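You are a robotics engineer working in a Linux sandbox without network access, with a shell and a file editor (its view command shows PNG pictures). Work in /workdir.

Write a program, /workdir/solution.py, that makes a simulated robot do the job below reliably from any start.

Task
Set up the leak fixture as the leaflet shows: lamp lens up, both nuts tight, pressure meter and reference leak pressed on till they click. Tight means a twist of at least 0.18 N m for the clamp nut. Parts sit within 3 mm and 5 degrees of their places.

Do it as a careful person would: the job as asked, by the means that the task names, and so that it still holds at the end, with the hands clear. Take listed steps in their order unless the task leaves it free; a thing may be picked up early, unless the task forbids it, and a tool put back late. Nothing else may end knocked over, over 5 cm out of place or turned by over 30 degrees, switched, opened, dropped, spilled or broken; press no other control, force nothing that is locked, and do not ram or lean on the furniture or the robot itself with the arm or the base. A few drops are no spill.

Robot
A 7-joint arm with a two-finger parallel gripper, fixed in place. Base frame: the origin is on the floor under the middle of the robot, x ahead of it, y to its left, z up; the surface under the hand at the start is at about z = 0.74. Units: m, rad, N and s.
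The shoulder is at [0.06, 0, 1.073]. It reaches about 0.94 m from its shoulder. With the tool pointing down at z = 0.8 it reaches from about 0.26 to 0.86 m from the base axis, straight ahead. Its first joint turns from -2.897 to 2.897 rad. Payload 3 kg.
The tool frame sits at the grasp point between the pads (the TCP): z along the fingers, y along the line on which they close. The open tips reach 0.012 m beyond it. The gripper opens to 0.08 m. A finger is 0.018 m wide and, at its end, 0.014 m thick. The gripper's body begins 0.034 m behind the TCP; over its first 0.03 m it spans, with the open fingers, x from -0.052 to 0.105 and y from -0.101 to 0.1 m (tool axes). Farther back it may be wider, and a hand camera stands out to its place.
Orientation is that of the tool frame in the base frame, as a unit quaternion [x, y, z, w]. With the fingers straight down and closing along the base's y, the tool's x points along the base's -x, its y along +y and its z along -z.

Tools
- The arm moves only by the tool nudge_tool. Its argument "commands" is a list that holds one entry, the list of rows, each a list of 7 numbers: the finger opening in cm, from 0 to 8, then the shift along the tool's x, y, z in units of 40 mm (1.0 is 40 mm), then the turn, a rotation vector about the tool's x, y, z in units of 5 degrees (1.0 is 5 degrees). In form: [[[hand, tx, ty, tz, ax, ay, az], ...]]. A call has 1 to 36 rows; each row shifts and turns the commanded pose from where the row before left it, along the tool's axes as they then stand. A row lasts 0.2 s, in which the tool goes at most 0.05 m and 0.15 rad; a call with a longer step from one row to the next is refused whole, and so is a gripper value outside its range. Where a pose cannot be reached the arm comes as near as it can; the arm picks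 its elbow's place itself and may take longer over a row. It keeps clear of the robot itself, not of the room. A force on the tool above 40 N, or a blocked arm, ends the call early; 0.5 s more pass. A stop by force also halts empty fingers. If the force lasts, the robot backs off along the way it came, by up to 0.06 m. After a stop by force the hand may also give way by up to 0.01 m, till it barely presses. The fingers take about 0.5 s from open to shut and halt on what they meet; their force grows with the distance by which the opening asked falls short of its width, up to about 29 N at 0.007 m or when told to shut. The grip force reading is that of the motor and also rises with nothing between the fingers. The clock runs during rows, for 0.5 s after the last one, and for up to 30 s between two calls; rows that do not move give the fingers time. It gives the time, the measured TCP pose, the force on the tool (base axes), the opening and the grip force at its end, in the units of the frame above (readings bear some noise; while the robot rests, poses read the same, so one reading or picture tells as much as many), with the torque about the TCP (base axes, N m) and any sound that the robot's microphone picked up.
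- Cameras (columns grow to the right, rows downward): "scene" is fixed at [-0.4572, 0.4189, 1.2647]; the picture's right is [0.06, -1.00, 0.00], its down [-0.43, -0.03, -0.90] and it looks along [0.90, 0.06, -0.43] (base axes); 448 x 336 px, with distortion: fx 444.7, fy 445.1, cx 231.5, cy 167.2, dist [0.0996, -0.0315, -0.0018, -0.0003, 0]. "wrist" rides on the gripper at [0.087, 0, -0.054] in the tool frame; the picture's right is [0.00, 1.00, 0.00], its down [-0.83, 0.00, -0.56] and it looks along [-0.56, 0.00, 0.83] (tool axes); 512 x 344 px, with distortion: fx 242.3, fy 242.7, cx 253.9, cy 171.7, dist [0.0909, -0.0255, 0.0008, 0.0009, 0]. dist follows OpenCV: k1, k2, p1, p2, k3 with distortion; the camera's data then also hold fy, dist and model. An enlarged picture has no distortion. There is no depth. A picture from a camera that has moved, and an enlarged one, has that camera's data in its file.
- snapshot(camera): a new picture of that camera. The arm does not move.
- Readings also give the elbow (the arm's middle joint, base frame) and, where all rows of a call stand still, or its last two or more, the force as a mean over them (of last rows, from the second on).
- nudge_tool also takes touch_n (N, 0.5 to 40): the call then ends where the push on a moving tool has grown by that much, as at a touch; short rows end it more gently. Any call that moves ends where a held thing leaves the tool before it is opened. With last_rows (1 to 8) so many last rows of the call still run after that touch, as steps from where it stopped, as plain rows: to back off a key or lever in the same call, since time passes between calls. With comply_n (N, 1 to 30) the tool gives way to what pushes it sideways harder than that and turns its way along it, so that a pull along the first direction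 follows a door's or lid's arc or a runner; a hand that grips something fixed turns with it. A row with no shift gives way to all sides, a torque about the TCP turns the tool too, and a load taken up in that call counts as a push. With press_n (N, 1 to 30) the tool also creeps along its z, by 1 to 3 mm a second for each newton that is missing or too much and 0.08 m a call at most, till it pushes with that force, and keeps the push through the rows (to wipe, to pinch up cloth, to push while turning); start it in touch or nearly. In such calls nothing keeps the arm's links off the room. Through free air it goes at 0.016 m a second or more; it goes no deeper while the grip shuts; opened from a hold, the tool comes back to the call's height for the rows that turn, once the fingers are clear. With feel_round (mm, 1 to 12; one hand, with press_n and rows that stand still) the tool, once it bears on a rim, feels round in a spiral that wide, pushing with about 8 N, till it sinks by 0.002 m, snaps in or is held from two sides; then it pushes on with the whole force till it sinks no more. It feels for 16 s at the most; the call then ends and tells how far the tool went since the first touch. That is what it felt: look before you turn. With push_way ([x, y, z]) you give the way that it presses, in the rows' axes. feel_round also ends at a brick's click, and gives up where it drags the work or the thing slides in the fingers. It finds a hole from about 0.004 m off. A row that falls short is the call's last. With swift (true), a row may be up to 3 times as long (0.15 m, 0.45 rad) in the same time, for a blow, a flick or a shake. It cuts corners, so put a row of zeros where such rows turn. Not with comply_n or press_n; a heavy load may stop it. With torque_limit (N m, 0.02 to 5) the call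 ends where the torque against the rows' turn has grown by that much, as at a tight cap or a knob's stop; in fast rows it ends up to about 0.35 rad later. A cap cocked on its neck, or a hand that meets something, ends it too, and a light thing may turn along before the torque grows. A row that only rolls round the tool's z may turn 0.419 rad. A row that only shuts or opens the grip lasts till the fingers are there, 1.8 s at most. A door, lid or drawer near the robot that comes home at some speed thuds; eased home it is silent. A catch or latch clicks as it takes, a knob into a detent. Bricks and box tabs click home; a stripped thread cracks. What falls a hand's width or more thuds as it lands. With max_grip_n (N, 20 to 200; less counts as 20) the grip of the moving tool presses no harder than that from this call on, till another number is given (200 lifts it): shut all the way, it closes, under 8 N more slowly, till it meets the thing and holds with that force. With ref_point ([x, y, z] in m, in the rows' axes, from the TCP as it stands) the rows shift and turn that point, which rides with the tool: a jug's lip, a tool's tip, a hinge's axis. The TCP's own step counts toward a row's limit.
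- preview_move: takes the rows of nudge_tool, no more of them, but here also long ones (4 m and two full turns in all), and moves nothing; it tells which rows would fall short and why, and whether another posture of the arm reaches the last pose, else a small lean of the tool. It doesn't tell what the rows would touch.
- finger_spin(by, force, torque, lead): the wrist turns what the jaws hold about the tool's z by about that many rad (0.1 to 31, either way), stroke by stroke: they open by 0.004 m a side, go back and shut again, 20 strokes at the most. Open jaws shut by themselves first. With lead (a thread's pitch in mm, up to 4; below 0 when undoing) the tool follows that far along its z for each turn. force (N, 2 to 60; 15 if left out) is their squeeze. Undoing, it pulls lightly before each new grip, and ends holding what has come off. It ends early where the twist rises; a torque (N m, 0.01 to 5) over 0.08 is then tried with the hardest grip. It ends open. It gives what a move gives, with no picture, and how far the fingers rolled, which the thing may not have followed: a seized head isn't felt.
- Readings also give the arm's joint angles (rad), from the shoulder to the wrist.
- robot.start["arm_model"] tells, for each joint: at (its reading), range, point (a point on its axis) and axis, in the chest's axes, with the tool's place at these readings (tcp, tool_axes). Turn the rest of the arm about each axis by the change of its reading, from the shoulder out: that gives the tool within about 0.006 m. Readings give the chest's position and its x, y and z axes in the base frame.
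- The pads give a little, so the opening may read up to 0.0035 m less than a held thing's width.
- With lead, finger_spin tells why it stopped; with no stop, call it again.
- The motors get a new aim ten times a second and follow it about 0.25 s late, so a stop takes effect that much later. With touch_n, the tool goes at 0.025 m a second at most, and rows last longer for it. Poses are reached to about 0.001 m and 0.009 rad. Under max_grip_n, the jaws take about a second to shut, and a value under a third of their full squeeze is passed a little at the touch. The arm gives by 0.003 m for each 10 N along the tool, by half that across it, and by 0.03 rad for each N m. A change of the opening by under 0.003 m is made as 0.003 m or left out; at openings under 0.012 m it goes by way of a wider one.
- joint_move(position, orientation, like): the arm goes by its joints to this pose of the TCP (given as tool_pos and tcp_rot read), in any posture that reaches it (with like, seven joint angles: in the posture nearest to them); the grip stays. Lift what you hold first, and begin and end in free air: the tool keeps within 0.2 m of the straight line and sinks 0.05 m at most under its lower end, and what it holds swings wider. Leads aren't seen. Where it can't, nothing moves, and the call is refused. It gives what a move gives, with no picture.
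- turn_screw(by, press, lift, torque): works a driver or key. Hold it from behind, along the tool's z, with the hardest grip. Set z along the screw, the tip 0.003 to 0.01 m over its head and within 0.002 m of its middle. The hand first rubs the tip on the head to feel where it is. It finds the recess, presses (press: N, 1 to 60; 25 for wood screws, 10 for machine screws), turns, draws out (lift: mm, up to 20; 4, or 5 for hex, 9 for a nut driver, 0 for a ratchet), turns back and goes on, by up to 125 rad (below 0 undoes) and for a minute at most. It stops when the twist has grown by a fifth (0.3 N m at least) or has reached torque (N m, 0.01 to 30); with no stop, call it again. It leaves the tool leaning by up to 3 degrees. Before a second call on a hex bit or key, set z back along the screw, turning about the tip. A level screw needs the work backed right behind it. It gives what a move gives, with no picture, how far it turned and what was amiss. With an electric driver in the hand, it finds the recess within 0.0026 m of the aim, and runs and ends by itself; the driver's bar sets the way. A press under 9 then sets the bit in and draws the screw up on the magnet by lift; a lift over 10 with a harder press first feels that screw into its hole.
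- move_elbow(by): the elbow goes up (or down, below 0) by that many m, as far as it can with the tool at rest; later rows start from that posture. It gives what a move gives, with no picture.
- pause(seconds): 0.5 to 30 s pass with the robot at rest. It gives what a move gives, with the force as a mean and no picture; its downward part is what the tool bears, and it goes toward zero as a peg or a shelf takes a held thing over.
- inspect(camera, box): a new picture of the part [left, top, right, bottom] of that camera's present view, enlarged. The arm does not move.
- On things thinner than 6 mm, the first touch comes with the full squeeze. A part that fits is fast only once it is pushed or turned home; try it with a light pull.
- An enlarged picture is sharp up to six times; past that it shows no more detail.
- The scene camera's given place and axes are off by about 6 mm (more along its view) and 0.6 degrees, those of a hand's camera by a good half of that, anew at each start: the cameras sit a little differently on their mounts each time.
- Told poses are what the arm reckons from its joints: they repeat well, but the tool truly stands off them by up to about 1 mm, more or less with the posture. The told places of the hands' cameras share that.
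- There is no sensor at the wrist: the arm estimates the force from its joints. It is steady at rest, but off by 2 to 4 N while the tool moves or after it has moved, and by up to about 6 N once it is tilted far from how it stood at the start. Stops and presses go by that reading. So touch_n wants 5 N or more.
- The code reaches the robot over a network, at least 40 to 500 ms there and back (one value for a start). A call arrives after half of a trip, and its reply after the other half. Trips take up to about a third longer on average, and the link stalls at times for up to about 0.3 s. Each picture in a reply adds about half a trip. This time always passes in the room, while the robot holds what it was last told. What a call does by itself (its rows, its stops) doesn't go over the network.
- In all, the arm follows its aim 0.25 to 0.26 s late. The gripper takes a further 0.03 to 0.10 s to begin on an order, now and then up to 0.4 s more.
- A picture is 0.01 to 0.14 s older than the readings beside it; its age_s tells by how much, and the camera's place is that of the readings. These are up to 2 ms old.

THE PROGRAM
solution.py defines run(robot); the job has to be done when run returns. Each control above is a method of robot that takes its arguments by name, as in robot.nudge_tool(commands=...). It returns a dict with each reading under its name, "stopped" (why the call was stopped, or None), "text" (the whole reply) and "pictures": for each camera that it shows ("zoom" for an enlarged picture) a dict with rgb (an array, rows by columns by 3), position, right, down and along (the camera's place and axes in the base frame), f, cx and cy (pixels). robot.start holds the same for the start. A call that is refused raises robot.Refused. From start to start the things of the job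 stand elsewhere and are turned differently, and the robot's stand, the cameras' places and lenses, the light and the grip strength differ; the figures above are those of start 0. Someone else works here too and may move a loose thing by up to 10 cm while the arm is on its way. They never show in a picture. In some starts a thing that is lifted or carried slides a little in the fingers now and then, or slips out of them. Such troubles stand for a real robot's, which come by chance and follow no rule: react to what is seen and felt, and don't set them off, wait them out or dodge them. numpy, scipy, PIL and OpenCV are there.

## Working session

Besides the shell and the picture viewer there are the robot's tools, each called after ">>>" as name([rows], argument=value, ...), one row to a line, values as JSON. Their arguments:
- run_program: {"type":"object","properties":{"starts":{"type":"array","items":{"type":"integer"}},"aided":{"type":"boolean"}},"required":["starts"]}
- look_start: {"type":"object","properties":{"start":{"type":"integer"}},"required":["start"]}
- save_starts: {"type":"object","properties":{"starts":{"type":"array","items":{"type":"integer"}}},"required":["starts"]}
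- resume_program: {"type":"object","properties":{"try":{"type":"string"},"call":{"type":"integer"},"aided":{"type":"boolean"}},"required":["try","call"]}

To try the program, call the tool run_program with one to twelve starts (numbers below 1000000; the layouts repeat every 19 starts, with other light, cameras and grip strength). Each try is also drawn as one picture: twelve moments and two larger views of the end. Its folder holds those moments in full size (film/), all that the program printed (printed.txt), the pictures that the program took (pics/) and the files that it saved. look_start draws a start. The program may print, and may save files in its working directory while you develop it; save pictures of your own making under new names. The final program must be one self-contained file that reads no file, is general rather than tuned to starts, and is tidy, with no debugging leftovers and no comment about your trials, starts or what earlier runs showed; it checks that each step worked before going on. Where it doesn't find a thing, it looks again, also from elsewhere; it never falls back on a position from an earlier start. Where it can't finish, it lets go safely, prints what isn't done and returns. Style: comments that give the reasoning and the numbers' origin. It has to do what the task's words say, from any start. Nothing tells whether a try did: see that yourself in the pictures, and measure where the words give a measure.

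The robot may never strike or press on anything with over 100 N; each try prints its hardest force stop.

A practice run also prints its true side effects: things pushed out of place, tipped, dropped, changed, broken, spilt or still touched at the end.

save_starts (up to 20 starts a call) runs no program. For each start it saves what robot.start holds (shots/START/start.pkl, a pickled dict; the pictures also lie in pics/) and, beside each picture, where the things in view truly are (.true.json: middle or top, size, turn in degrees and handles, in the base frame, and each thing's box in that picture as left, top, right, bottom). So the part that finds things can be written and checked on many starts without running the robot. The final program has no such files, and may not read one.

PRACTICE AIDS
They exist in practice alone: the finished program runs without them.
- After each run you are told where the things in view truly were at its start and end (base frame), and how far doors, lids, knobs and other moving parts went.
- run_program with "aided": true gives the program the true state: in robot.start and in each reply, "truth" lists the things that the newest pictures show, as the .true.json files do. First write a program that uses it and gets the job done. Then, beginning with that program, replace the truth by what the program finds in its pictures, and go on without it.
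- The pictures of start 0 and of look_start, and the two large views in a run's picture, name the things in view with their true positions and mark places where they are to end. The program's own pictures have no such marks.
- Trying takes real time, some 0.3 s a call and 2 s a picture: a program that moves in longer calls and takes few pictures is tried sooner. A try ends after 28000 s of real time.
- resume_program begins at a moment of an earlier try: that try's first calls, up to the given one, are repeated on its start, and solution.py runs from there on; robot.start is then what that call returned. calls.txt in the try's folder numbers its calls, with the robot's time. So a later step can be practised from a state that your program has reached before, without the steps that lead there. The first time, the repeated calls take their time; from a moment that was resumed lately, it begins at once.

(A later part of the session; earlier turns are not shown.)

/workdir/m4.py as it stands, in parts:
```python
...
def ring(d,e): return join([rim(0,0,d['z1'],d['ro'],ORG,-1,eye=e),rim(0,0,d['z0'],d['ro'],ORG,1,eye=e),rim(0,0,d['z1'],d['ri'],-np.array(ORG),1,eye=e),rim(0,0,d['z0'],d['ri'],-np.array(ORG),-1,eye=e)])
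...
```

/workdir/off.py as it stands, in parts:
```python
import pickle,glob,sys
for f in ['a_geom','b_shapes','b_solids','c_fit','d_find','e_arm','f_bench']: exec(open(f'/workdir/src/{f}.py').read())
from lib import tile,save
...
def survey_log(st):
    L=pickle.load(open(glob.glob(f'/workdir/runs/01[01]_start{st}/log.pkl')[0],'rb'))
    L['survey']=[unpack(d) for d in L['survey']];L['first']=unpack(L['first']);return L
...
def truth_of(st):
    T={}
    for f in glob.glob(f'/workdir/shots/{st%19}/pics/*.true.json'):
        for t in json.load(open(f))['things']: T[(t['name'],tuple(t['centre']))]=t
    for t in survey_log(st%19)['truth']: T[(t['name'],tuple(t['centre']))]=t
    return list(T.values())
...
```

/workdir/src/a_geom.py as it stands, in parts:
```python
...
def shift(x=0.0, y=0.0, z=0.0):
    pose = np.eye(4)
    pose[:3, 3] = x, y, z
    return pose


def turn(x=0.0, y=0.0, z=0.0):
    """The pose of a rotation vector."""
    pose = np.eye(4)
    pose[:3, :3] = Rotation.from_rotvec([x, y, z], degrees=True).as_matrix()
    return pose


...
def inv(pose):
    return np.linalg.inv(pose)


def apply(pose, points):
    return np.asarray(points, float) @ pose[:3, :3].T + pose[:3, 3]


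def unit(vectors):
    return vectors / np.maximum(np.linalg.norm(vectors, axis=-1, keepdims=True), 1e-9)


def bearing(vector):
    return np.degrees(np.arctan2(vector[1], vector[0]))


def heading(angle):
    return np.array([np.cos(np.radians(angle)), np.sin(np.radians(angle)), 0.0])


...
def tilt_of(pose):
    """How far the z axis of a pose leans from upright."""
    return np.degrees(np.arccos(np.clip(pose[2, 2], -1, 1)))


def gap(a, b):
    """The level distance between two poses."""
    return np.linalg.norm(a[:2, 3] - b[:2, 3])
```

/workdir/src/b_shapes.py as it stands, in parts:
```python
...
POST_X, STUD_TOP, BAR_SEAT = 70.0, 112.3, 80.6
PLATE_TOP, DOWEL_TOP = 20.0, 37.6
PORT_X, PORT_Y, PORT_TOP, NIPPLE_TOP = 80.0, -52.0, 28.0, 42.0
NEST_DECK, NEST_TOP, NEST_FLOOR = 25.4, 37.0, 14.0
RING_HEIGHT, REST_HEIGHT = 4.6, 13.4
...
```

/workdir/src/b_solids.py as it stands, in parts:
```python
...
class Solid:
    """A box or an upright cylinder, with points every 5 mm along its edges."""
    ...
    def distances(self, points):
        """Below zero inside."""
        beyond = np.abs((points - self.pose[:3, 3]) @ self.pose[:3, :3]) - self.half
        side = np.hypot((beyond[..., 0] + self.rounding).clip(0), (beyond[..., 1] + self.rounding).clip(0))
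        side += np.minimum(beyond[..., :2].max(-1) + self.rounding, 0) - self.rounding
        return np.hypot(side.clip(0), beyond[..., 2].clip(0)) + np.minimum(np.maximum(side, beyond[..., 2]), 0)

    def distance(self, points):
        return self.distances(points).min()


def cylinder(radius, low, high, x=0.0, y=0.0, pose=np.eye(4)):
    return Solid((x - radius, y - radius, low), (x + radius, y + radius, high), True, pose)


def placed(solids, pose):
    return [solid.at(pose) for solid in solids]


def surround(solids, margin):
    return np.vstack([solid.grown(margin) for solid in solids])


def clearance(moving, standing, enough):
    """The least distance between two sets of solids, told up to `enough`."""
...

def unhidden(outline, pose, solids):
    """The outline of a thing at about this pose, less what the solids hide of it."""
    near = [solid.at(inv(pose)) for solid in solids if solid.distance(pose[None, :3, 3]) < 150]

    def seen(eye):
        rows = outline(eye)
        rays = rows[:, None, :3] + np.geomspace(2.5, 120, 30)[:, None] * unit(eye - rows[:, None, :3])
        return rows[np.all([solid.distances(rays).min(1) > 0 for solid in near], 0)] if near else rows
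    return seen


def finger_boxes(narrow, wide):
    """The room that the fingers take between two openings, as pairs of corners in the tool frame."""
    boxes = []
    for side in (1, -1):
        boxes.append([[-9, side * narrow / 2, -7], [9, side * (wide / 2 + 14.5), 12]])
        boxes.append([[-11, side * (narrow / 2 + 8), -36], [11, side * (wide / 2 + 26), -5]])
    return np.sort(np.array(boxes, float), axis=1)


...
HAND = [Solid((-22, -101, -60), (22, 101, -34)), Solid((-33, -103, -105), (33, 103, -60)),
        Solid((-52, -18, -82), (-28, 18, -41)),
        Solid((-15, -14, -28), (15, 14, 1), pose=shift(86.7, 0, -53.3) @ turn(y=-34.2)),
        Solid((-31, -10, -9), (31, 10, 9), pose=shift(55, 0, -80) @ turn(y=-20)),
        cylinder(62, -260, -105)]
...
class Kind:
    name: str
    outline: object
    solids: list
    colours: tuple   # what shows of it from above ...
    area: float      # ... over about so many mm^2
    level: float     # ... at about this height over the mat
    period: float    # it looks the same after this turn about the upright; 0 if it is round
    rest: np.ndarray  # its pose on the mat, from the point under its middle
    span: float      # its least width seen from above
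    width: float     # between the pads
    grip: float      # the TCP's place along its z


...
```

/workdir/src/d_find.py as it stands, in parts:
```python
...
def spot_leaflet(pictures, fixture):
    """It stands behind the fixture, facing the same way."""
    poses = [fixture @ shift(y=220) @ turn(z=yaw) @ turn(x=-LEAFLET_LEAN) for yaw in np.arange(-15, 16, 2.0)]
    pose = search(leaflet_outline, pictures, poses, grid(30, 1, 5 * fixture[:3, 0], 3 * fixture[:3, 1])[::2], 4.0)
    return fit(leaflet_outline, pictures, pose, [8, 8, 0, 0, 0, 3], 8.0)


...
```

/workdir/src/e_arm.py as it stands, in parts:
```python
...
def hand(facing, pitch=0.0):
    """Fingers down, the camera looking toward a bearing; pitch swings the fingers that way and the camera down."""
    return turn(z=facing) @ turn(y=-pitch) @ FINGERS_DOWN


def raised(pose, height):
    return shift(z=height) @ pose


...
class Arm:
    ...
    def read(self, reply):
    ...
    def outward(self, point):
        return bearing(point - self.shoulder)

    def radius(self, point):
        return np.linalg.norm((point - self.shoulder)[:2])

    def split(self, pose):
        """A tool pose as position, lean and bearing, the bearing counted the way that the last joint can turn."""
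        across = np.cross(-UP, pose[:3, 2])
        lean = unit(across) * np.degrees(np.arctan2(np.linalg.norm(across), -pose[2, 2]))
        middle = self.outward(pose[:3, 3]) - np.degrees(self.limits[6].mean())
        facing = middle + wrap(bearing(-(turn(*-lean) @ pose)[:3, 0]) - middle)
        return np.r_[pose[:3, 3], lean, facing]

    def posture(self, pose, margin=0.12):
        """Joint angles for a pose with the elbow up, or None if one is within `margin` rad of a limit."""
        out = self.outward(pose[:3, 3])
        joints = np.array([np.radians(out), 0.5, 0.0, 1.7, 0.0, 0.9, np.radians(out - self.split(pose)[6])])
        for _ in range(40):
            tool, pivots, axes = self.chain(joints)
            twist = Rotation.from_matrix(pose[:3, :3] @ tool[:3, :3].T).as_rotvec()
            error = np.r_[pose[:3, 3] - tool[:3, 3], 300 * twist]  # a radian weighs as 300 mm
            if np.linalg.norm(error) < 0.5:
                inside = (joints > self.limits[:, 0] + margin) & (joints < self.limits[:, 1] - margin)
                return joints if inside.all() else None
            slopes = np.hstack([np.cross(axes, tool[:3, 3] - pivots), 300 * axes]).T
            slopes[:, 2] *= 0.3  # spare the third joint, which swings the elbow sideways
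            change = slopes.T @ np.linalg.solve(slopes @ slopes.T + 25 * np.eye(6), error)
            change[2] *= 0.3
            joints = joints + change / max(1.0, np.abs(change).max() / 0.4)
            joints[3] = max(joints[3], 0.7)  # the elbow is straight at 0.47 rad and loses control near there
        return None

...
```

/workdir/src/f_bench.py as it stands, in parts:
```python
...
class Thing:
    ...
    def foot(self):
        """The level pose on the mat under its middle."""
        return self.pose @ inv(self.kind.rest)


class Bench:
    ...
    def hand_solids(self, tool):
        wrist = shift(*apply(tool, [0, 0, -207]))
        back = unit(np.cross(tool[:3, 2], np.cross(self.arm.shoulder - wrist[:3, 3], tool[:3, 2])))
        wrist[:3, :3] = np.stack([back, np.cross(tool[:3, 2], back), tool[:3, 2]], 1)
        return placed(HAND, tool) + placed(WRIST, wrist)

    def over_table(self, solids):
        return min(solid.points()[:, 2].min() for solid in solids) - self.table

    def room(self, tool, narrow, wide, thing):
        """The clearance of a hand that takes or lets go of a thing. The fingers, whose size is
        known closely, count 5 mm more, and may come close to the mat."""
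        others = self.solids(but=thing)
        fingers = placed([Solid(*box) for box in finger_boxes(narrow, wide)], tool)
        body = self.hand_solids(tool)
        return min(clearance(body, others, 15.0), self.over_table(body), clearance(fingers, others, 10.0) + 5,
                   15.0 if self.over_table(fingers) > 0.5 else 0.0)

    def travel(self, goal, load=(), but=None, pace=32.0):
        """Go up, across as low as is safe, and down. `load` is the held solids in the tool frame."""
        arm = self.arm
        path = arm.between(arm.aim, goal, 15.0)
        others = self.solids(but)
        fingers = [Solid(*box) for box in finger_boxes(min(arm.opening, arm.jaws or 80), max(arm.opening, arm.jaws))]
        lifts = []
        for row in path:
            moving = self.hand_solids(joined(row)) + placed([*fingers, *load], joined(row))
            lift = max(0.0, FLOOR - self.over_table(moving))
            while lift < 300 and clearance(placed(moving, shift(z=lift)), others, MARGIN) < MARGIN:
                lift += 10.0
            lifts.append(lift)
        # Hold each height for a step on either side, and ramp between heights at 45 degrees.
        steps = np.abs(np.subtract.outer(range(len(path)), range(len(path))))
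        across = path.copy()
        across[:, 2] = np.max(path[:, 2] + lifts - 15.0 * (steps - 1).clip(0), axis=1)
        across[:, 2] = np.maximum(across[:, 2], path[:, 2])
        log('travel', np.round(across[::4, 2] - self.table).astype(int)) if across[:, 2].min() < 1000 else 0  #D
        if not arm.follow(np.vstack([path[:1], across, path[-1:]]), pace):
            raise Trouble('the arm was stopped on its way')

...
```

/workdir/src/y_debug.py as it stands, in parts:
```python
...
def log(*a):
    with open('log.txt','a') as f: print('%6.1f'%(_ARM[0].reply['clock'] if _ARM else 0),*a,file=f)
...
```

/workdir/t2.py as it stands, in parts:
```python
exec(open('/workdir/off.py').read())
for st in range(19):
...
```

```bash
cd /workdir; cp -r src src_old1; git init -q 2>/dev/null; python3 - <<'E'
import re
s=open('src/b_solids.py').read()
s=s[:s.index("    grip: float ")]+'''    waist: float     # the pads' middle along its z


# A waist leaves the fingertips 2 mm over whatever is beside the part when it is home; only the lamp is
# held deeper, and slides the last of the way. The nest is held by its collar, the soft ring by its wall.
NEST = Kind('nest', nest_outline, [Solid((-44, -29, 0), (44, 29, NEST_DECK)), cylinder(24.9, NEST_DECK, NEST_TOP)],
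            ('cream',), 5100, 15, 180, np.eye(4), 50, 49.8, 32.5)
RING = Kind('seal ring', ring_outline, [cylinder(29.4, 0, RING_HEIGHT)],
            ('orange',), 700, 16, 0, shift(z=REST_HEIGHT), 59, 4.0, 1.5)
LAMP = Kind('lamp', lamp_outline, [cylinder(20.9, 0, 34)],
            ('grey', 'black', 'cream'), 1400, 19, 0, np.eye(4), 42, 41.8, 25.0)
BELL = Kind('bell', bell_outline, [cylinder(29, 0, 24.6), cylinder(12, 24.6, 30)],
            ('grey',), 2600, 14, 0, np.eye(4), 58, 58.0, 13.0)
BAR = Kind('bar', bar_outline, [Solid((-86, -12, 0), (86, 12, 14))], ('blue',), 4000, 7, 180, np.eye(4), 24, 24.0, 7.0)
NUT = Kind('nut', nut_outline, [cylinder(15.9, 0, 20)], ('yellow',), 750, 13, 20, np.eye(4), 32, 31.5, 11.0)
METER = Kind('pressure meter', meter_outline, [cylinder(11, 0, 22), cylinder(19, 22, 39)],
             ('grey',), 1100, 34, 0, np.eye(4), 38, 38.0, 28.0)
LEAK = Kind('reference leak', leak_outline, [cylinder(11, 0, 44)],
            ('red',), 850, 11, 360, shift(-20, 0, 10.8) @ turn(y=90), 21, 21.5, 21.0)
KINDS = (NEST, RING, LAMP, BELL, BAR, NUT, METER, LEAK)
'''
open('src/b_solids.py','w').write(s)
s=open('src/f_bench.py').read()
a=s.index("    def room(");b=s.index("    def travel(")
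s=s[:a]+'''    def room(self, tool, narrow, wide, thing, play=0.0):
        """The clearance of a hand that takes or lets go of a thing. The fingers, whose size is known
        closely, count 5 mm more, may come close to the mat, and may stop short by `play`."""
        others = self.solids(but=thing)
        fingers = placed([Solid(*box) for box in finger_boxes(narrow, wide)], raised(tool, play))
        body = self.hand_solids(tool)
        return min(clearance(body, others, 15.0), self.over_table(body), clearance(fingers, others, 10.0) + 5,
                   15.0 if self.over_table(fingers) > 0.5 else 0.0)

'''+s[b:]
open('src/f_bench.py','w').write(s)
E
rm src/g_job.py
cat > src/g_plan.py <<'E'


# ---------------------------------------------------------------------------
# Choosing how to hold a part. The hand points straight down where it can, and
# leans to reach far, to stand up what lies, or to keep clear of something.
# ---------------------------------------------------------------------------

PAD = 8.0      # the pads bear from 5 to 11 mm beyond the TCP, and the tips touch at 13
SPARE = 14.0   # the jaws open this much wider than the part
DRAG = 12.0    # the ring is drawn this far over the side of its rest, to make room for the inner finger
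PITCHES = (0, 15, 25, -15, -25, -35, -45)  # beyond these the camera or the black box meets the mat


@dataclass(eq=False)
class Place:
    kind: Kind
    seat: np.ndarray   # in the fixture's frame
    lead: float        # this far above that, the part first meets its guides
    play: float = 0.0  # the fingers may stop short by this much, for it slides home by itself


PLACES = (Place(NEST, shift(z=PLATE_TOP), DOWEL_TOP - PLATE_TOP),
          Place(RING, shift(z=PLATE_TOP + NEST_DECK), NEST_TOP - NEST_DECK, 12.0),
          Place(LAMP, shift(z=PLATE_TOP + NEST_FLOOR), NEST_TOP - NEST_FLOOR, 10.0),
          Place(BELL, shift(z=PLATE_TOP + NEST_DECK + RING_HEIGHT), 19.0),
          Place(BAR, shift(z=BAR_SEAT), STUD_TOP - BAR_SEAT),
          Place(NUT, shift(x=-POST_X, z=STUD_TOP - 9), 9.0),  # where the thread begins
          Place(NUT, shift(x=POST_X, z=STUD_TOP - 9), 9.0),
          Place(METER, shift(-PORT_X, PORT_Y, PORT_TOP), NIPPLE_TOP - PORT_TOP),
          Place(LEAK, shift(PORT_X, PORT_Y, PORT_TOP), NIPPLE_TOP - PORT_TOP))


@dataclass(eq=False)
class Grip:
    tool: np.ndarray
    hold: np.ndarray  # the part's pose in the tool frame, once the jaws have shut on it
    opening: float
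    family: tuple     # the grips of a family differ only by a turn that leaves the part looking the same
    cost: float
    skew: float = 0.0


def cheapest(options, judge):
    """Of pairs of cost and option, the one that costs least once `judge` has added to that."""
    winner, least = None, np.inf
    for cost, option in sorted(options, key=lambda pair: pair[0]):
        if cost >= least:
            break
        cost += judge(option)
        if cost < least:
            winner, least = option, cost
    return winner, least


def dip(pitch, roll=0.0, opening=0.0):
    """How far the lowest corner of the fingers lies under the middle between the pads."""
    pitch, roll = np.radians(np.abs([pitch, roll]))
    return (5 * np.cos(pitch) + 9 * np.sin(pitch)) * np.cos(roll) + (opening / 2 + 14.5) * np.sin(roll)


def ring_grips(ring):
    """One finger inside the wall and one outside, deep with the wall drawn over free air, or just by the tips."""
    for facing, side, pitch, roll in itertools.product(range(0, 360, 15), (1, -1), PITCHES[:5], (0, 12)):
        attitude = hand(facing, pitch) @ turn(x=side * roll)
        wall = shift(*27.0 * side * hand(facing)[:3, 1])
        for height, drag, cost in ((RING.waist, DRAG, 0), (dip(pitch, roll, 4) + 0.6, 0, 30)):
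            tool = ring.pose @ wall @ shift(z=height) @ attitude @ shift(z=-PAD)
            yield Grip(shift(*drag * unit((tool - ring.pose)[:3, 3] * [1, 1, 0])) @ tool, inv(tool) @ ring.pose, 13.0,
                       (side, pitch, roll, drag), cost + abs(pitch) / 3 + roll / 2)


def grips_of(thing, table, awry):
    """The ways to take a part. With `awry`, also those in which the jaws turn it as they shut."""
    kind, quarters = thing.kind, round(tilt_of(thing.pose) / 90)
    frame = thing.pose @ shift(z=kind.waist) @ turn(y=-90 * quarters)
    floor = max(table, surround(thing.solids(), 0)[:, 2].min() + NEST_DECK * (kind is NEST and quarters == 0))
    is_oblong = kind is BAR or quarters == 1
    for facing, pitch, skew, roll in itertools.product(
            (0, 180) if is_oblong else range(0, 360, 10), PITCHES,
            range(-45, 46, 15) if awry and is_oblong else (0,), (0, 7, -7) if awry and kind is BAR else (0,)):
        opening = kind.width / np.cos(np.radians(skew)) + 18 * np.tan(np.radians(abs(skew))) + SPARE
        middle = raised(frame, max(0.0, floor + 1.7 + dip(pitch, roll, opening) - frame[2, 3]))
        tool = middle @ turn(z=skew) @ hand(facing, pitch) @ turn(x=roll) @ shift(z=-PAD)
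        hold = inv(middle @ hand(facing, pitch) @ shift(z=-PAD)) @ thing.pose
        if opening <= 80:
            yield Grip(tool, hold, opening, (pitch, facing % 180 if kind is NEST else facing * is_oblong),
                       abs(pitch) / 3 + abs(skew) / 2 + 2 * abs(roll), skew)


class Planner:
    def __init__(self, bench):
        self.bench, self.arm = bench, bench.arm

    def twist(self, tool):
        """It costs a little to turn the hand away from the middle of the last joint's range."""
        return abs(self.arm.split(tool)[6] - self.arm.outward(tool[:3, 3])) / 40

    def trouble(self, tool, thing, opening, play=0.0):
        """What a pose for taking or letting go costs in lack of room and in stretch."""
        joints = self.arm.posture(tool)
        room = -np.inf if joints is None else self.bench.room(tool, thing.kind.width, opening, thing, play)
        return 15 - room + 30 * max(0.0, 1.0 - joints[3]) if room > 5.5 else np.inf

    def delivery(self, thing, hold, place):
        """The turn about the upright with which a part so held best goes on its seat, or None, and its cost."""
        seat = raised(self.bench.seat(place), place.lead * (thing.kind is RING))
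        others = self.bench.solids(but=thing)

        def judge(yaw):
            tool = seat @ turn(z=yaw) @ inv(hold)
            cost = self.trouble(tool, thing, thing.kind.width + 10, place.play)
            if cost == np.inf:
                return cost
            points = apply(raised(seat, place.lead), surround(thing.kind.solids, 0)[::5])
            return cost + 30 * hidden(points, (raised(tool, place.lead) @ self.arm.camera)[:3, 3], others).mean()

        yaws = (0, 180) if thing.kind.period == 180 else range(0, 360, 8)
        return cheapest([(self.twist(seat @ turn(z=yaw) @ inv(hold)), yaw) for yaw in yaws], judge)

    def grip(self, thing, place=None):
        """The best way to take a part so that it can go straight to this place, or to take it at all."""
        deliveries = {}

        def judge(grip):
            if deliveries.get(grip.family) == np.inf:
                return np.inf
            cost = self.trouble(grip.tool, thing, grip.opening)
            if cost == np.inf or clearance(HAND, placed(thing.kind.solids, grip.hold), 5.0) < 5:
                return np.inf
            if grip.skew and clearance(placed(thing.kind.solids, grip.tool @ grip.hold),
                                       self.bench.solids(but=thing), 5.0) < 5:
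                return np.inf
            if place is not None and grip.family not in deliveries:
                deliveries[grip.family] = self.delivery(thing, grip.hold, place)[1]
            return cost + deliveries.get(grip.family, 0.0)

        grips = ring_grips(thing) if thing.kind is RING else grips_of(thing, self.bench.table, place is None)
        return cheapest([(grip.cost + self.twist(grip.tool), grip) for grip in grips], judge)
E
python3 - <<'E'
s=open('/workdir/src/b_solids.py').read()
a=s.index("def unhidden(");b=s.index("def finger_boxes(")
s=s[:a]+'''def hidden(points, eye, solids):
    """For each point, whether one of the solids stands within 120 mm of it on the way to the eye."""
    reach = np.minimum(np.geomspace(2.5, 120, 30), np.linalg.norm(eye - points, axis=1)[:, None])
    rays = points[:, None] + reach[..., None] * unit(eye - points)[:, None]
    near = [solid for solid in solids if solid.distance(points) < 120]
    return np.any([solid.distances(rays).min(1) < 0 for solid in near] + [np.zeros(len(points), bool)], 0)


def unhidden(outline, pose, solids):
    """The outline of a thing at about this pose, less what the solids hide of it."""
    solids = placed([solid for solid in solids if solid.distance(pose[None, :3, 3]) < 150], inv(pose))

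    def seen(eye):
        rows = outline(eye)
        return rows[~hidden(rows[:, :3], eye, solids)]
    return seen


'''+s[b:]
open('/workdir/src/b_solids.py','w').write(s)
s=open('/workdir/off.py').read()
s=s.replace("'f_bench']","'f_bench','g_plan']")+'''def log(*a): pass
NAMES={'nylon nest':NEST,'seal ring':RING,'deck lamp':LAMP,'test bell':BELL,'clamp bar':BAR,'clamp nut':NUT,'pressure meter':METER,'reference leak':LEAK}
def true_bench(st):
    L=survey_log(st)
    class R: start=L['start']
    b=Bench(Arm(R));b.fixture=L['F'];b.table=L['F'][2,3];b.leaflet=spot_leaflet(L['survey'],L['F'])[0]
    for t in truth_of(st):
        P=shift(1000*t['centre'][0],1000*t['centre'][1],b.table)@turn(z=t['yaw'])
        if t['name']=='seal rest': b.rest=P
        k=NAMES.get(t['name'])
        if k and not any(x.kind is k and gap(x.foot(),P)<8 for x in b.things): b.things.append(Thing(k,P@k.rest))
    return b
'''
open('/workdir/off.py','w').write(s)
E
cat > t3.py <<'E'
exec(open('/workdir/off.py').read())
import time
for st in [int(a) for a in sys.argv[1:]] or range(19):
    b=true_bench(st);pl=Planner(b);s='';t0=time.time()
    for place in PLACES:
        t=[t for t in b.things if t.kind is place.kind and not t.fitted][0]
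        t1=time.time();g,c=pl.grip(t,place);tag=''
        if g is None: g,c=pl.grip(t);tag='RELOC '
        if g is None: s+=f' | {t.kind.name[-4:]} NONE'
        elif tag or c>14 or time.time()-t1>2:
            q=b.arm.posture(g.tool)[3]
            s+=f' | {t.kind.name[-4:]} r{b.arm.radius(t.pose[:3,3]):.0f} {tag}{g.family} sk{g.skew} c{c:.0f} q{q:.2f} {time.time()-t1:.0f}s'
        t.pose=b.seat(place);t.fitted=True
        if t.kind is NUT: t.pose=raised(t.pose,-8)
    print(st,s,flush=True)
E
time python3 t3.py
```

```text
0  | ring r768 (-1, 0, 0, 12.0) sk0.0 c9 q1.12 2s | bell r807 (15, 0) sk0 c12 q1.14 2s | bar r796 (15, 0) sk0 c15 q1.03 0s | leak r614 RELOC (0, 0) sk0 c5 q1.85 1s
1  | ring r579 (1, 0, 0, 12.0) sk0.0 c9 q2.09 3s | bell r804 (15, 0) sk0 c12 q1.17 2s | bar r667 RELOC (15, 0) sk15 c21 q1.88 0s | nut NONE | eter r793 (-15, 0) sk0 c14 q1.21 2s | leak r740 RELOC (0, 0) sk0 c0 q1.13 2s
2  | nest r831 (15, 160) sk0 c16 q0.93 2s | ring r772 (-1, 0, 0, 12.0) sk0.0 c10 q1.27 4s | leak r772 RELOC (15, 0) sk0 c5 q1.24 1s
3  | ring r553 (1, 0, 0, 12.0) sk0.0 c9 q2.19 3s | leak r730 (25, 180) sk0 c15 q1.65 3s
4  | ring r559 (1, 0, 0, 12.0) sk0.0 c9 q2.11 4s | lamp r797 (15, 0) sk0 c13 q1.02 3s | bell r788 (0, 0) sk0 c11 q0.83 3s | bar r815 (15, 180) sk0 c30 q0.76 0s | leak r505 (25, 180) sk0 c16 q2.16 3s
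5  | nest r803 (15, 20) sk0 c17 q0.93 2s | ring r558 (1, 0, 0, 12.0) sk0.0 c10 q2.04 4s | bell r789 (0, 0) sk0 c13 q0.81 3s | bar r831 RELOC (-35, 0) sk-30 c35 q0.81 1s | leak r755 (25, 180) sk0 c14 q1.70 2s
6  | ring r796 (-1, 0, 0, 12.0) sk0.0 c9 q1.03 4s | bell r828 (15, 0) sk0 c17 q0.85 3s | leak r765 (25, 180) sk0 c25 q0.85 1s
7  | nest r864 RELOC (25, 90) sk0 c13 q0.83 3s | ring r578 (1, 0, 0, 12.0) sk0.0 c9 q2.01 4s | eter r746 (-15, 0) sk0 c22 q0.77 2s | leak r537 (25, 180) sk0 c14 q2.49 3s
8  | ring r736 (-1, 0, 0, 12.0) sk0.0 c10 q1.48 4s | bar r785 (0, 0) sk0 c15 q0.86 0s | leak r762 RELOC (0, 0) sk0 c3 q0.93 1s
9  | ring r793 (-1, 0, 0, 12.0) sk0.0 c15 q0.79 6s | bell r821 (15, 0) sk0 c15 q0.93 2s | leak r659 (25, 180) sk0 c19 q1.08 2s
10  | ring r757 (-1, 0, 0, 12.0) sk0.0 c10 q1.37 4s | leak r705 (-45, 0) sk0 c28 q1.70 3s
11  | ring r713 (-1, 0, 0, 12.0) sk0.0 c9 q1.57 3s | bell r841 (15, 0) sk0 c20 q0.72 4s | leak r728 RELOC (0, 0) sk0 c2 q1.38 3s
12  | ring r861 (-1, 15, 12, 12.0) sk0.0 c28 q0.82 5s | bar r698 (0, 180) sk0 c16 q1.54 0s | eter r800 (-15, 0) sk0 c11 q1.00 2s | leak r806 RELOC (15, 0) sk15 c16 q0.91 1s
13  | ring r645 (1, 0, 0, 12.0) sk0.0 c9 q1.80 4s | bell r822 (15, 0) sk0 c12 q0.99 3s | bar r862 RELOC (25, 0) sk30 c32 q0.71 1s | leak r533 (25, 180) sk0 c14 q2.48 3s
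14  | ring r719 (1, 0, 0, 12.0) sk0.0 c9 q1.30 4s | bell r783 (0, 0) sk0 c10 q0.89 2s | bar r529 (-15, 180) sk0 c16 q2.20 0s | leak r839 RELOC (15, 180) sk0 c7 q0.99 0s
15  | ring r815 (-1, 0, 0, 12.0) sk0.0 c13 q0.92 4s | leak r824 RELOC (25, 0) sk-15 c19 q0.91 1s
16  | ring r733 (1, 0, 0, 12.0) sk0.0 c9 q1.24 3s | bell r823 (-15, 0) sk0 c17 q0.98 3s | bar NONE | leak r708 RELOC (0, 0) sk0 c2 q1.38 1s
17  | ring r802 (-1, 0, 0, 12.0) sk0.0 c10 q1.03 3s | leak r800 RELOC (15, 0) sk0 c12 q0.89 1s
18  | ring r786 (1, 0, 0, 12.0) sk0.0 c10 q0.95 4s | bar NONE | eter r786 (-15, 0) sk0 c16 q1.30 2s | leak r656 (25, 180) sk0 c19 q1.01 3s
real	4m4.230s
user	3m59.893s
sys	0m0.606s
```

```bash
cd /workdir; sed -i 's/joints\[3\] = max(joints\[3\], 0.7)/joints[3] = max(joints[3], 0.55)/' src/e_arm.py; cat > t4.py <<'E'
exec(open('/workdir/off.py').read())
for st,kind in ((18,BAR),(16,BAR),(13,BAR),(5,BAR),(1,NUT)):
    b=true_bench(st);t=max((t for t in b.things if t.kind is kind),key=lambda t:b.arm.radius(t.pose[:3,3]))
    frame=t.pose@shift(z=kind.waist);res=[]
    out=b.arm.outward(t.pose[:3,3])-bearing(t.pose[:3,0])
    for facing,pitch,skew,roll,al in (itertools.product((0,180),(15,25,-25,-35,-45),(-55,-45,-30,-15,0,15,30,45,55),(0,7,-7),(0,30,-30,55,-55)) if kind is BAR else itertools.product((out+180,),(-35,-40,-45),(0,),(0,),(0,4,-4))):
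        op=kind.width/np.cos(np.radians(skew))+18*np.tan(np.radians(abs(skew)))+12
        mid=raised(frame,max(0,b.table+1.7+dip(pitch,roll,op)-frame[2,3]))
        tool=mid@turn(z=facing)@shift(x=al)@turn(z=skew)@hand(0,pitch)@turn(x=roll)@shift(z=-PAD)
        w=apply(tool,[0,0,-207])
        if np.linalg.norm(w-b.arm.shoulder)>815: continue
        q=b.arm.posture(tool)
        if q is not None: res.append((round(q[3],2),round(facing),pitch,skew,roll,al,round(mid[2,3]-b.table,1),round(b.room(tool,kind.width,op,t),1)))
    res=[r for r in res if r[-1]>5.5]
    print(st,len(res),'best',sorted(res)[::-1][:4],'\n   small skew',sorted(res,key=lambda r:(abs(r[3]),abs(r[4]),-r[0]))[:4])
E
python3 t4.py | sed 's/np.float64//g'
```

```text
18 4 best [((0.75), 0, -45, 55, 7, -55, (18.1), (6.0)), ((0.74), 180, -35, -55, -7, -30, (17.5), 15.0), ((0.67), 0, 25, -55, 7, 55, (16.6), 15.0), ((0.66), 180, -35, -45, -7, -55, (16.6), 15.0)] 
   small skew [((0.66), 180, -35, -45, -7, -55, (16.6), 15.0), ((0.75), 0, -45, 55, 7, -55, (18.1), (6.0)), ((0.74), 180, -35, -55, -7, -30, (17.5), 15.0), ((0.67), 0, 25, -55, 7, 55, (16.6), 15.0)]
16 50 best [((1.24), 180, -25, 45, 7, 55, (15.6), (5.9)), ((1.23), 180, -25, 55, 7, 55, (16.6), (10.5)), ((1.19), 180, -25, 45, 0, 55, (10.0), (5.6)), ((1.15), 180, -25, 45, 7, 30, (15.6), (6.2))] 
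   small skew [((0.58), 0, 15, 0, 0, -55, (8.9), (10.4)), ((0.95), 0, 15, 0, -7, -55, (12.8), (6.8)), ((0.93), 0, 25, 0, -7, -30, (13.9), (7.8)), ((0.93), 180, -25, 0, 7, 30, (13.9), (7.8))]
13 100 best [((1.23), 180, -45, 45, 7, 30, (17.2), (7.3)), ((1.21), 180, -45, 55, 0, 30, (11.6), (7.3)), ((1.18), 180, -25, 45, 7, 55, (15.6), 15.0), ((1.18), 180, -35, 55, -7, 30, (17.5), (11.0))] 
   small skew [((0.64), 0, 15, 0, 0, -55, (8.9), (10.6)), ((0.94), 0, 15, 0, -7, -55, (12.8), (7.6)), ((0.7), 0, 15, 0, -7, -30, (12.8), 15.0), ((0.58), 0, 25, 0, -7, 0, (13.9), 15.0)]
5 155 best [((1.13), 180, 25, -55, 7, 0, (16.6), 15.0), ((1.12), 180, 25, -55, 7, 30, (16.6), (13.9)), ((1.12), 180, 25, -55, 7, -30, (16.6), (12.2)), ((1.12), 0, -35, -45, -7, 55, (16.6), 15.0)] 
   small skew [((0.8), 0, -35, -15, -7, -55, (15.2), (13.9)), ((0.79), 0, -35, -15, -7, -30, (15.2), 15.0), ((0.79), 0, -45, -15, -7, -55, (15.8), (7.0)), ((0.77), 0, -45, -15, -7, -30, (15.8), (11.9))]
1 0 best [] 
   small skew []
```

```bash
cd /workdir; cat > t4.py <<'E'
exec(open('/workdir/off.py').read())
b=true_bench(1);t=max((t for t in b.things if t.kind is NUT),key=lambda t:b.arm.radius(t.pose[:3,3]))
a=b.arm;out=a.outward(t.pose[:3,3]);print(a.radius(t.pose[:3,3]),a.shoulder,b.table,a.pivots.round(1),a.zero_pose[:3,3])
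for p in (-35,-40,-45,-50,-55):
  for al in (0,4,8,12):
    tool=shift(*(t.pose[:3,3]-al*heading(out)))@shift(z=12)@hand(out+180,p)@shift(z=-PAD)
    q=a.posture(tool)
    print(p,al,None if q is None else q.round(2),round(b.room(tool,31,45,t),1),np.linalg.norm(apply(tool,[0,0,-207])-a.shoulder).round())
E
python3 t4.py
```

```text
887.8930172042125 [  60.     0.1 1073. ] 739.6240499667349 [[  60.     0.1 1073. ]
 [  60.     0.1 1073. ]
 [   6.9   -0.9 1384.5]
 [  88.2    0.9 1398.4]
 [ 458.8    8.8 1268.3]
 [ 458.8    8.8 1268.3]
 [ 546.6   10.6 1161.2]] [ 546.7   10.4 1061.3]
-35 0 None 2.3 778.0
-35 4 [ 0.29  1.48 -0.    0.67 -0.    0.38 -3.14] 2.3 774.0
-35 8 [ 0.29  1.44 -0.    0.75 -0.    0.34 -3.14] 2.3 770.0
-35 12 [ 0.29  1.4  -0.    0.82 -0.    0.31 -3.14] 2.3 766.0
-40 0 [ 0.29  1.49 -0.    0.7  -0.    0.26 -3.14] -3.9 766.0
-40 4 [ 0.29  1.45 -0.    0.77 -0.    0.22 -3.14] -3.9 762.0
-40 8 [ 0.29  1.42 -0.    0.84 -0.    0.19 -3.14] -3.9 758.0
-40 12 [ 0.29  1.39 -0.    0.89 -0.    0.16 -3.14] -3.9 754.0
-45 0 [ 0.29  1.49 -0.    0.75 -0.    0.12 -3.14] -7.2 755.0
-45 4 [ 0.29  1.46 -0.    0.82 -0.    0.08 -3.14] -9.9 751.0
-45 8 [ 0.29  1.43 -0.    0.87 -0.    0.06 -3.14] -9.9 747.0
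-45 12 [ 0.29  1.4  -0.    0.92 -0.    0.03 -3.14] -9.9 743.0
-50 0 [ 0.29  1.52 -0.    0.75 -0.   -0.   -3.14] -11.1 746.0
-50 4 [ 0.29  1.48 -0.    0.82 -0.   -0.03 -3.14] -11.4 742.0
-50 8 [ 0.29  1.46 -0.    0.87 -0.   -0.06 -3.14] -11.3 738.0
-50 12 [ 0.29  1.43 -0.    0.93 -0.   -0.09 -3.14] -11.2 734.0
-55 0 [ 0.29  1.57 -0.    0.71 -0.   -0.1  -3.14] -11.8 739.0
-55 4 [ 0.29  1.53 -0.    0.78 -0.   -0.13 -3.14] -11.9 735.0
-55 8 [ 0.29  1.5  -0.    0.84 -0.   -0.16 -3.14] -11.6 731.0
-55 12 [ 0.29  1.48 -0.    0.89 -0.   -0.19 -3.14] -11.3 727.0
```

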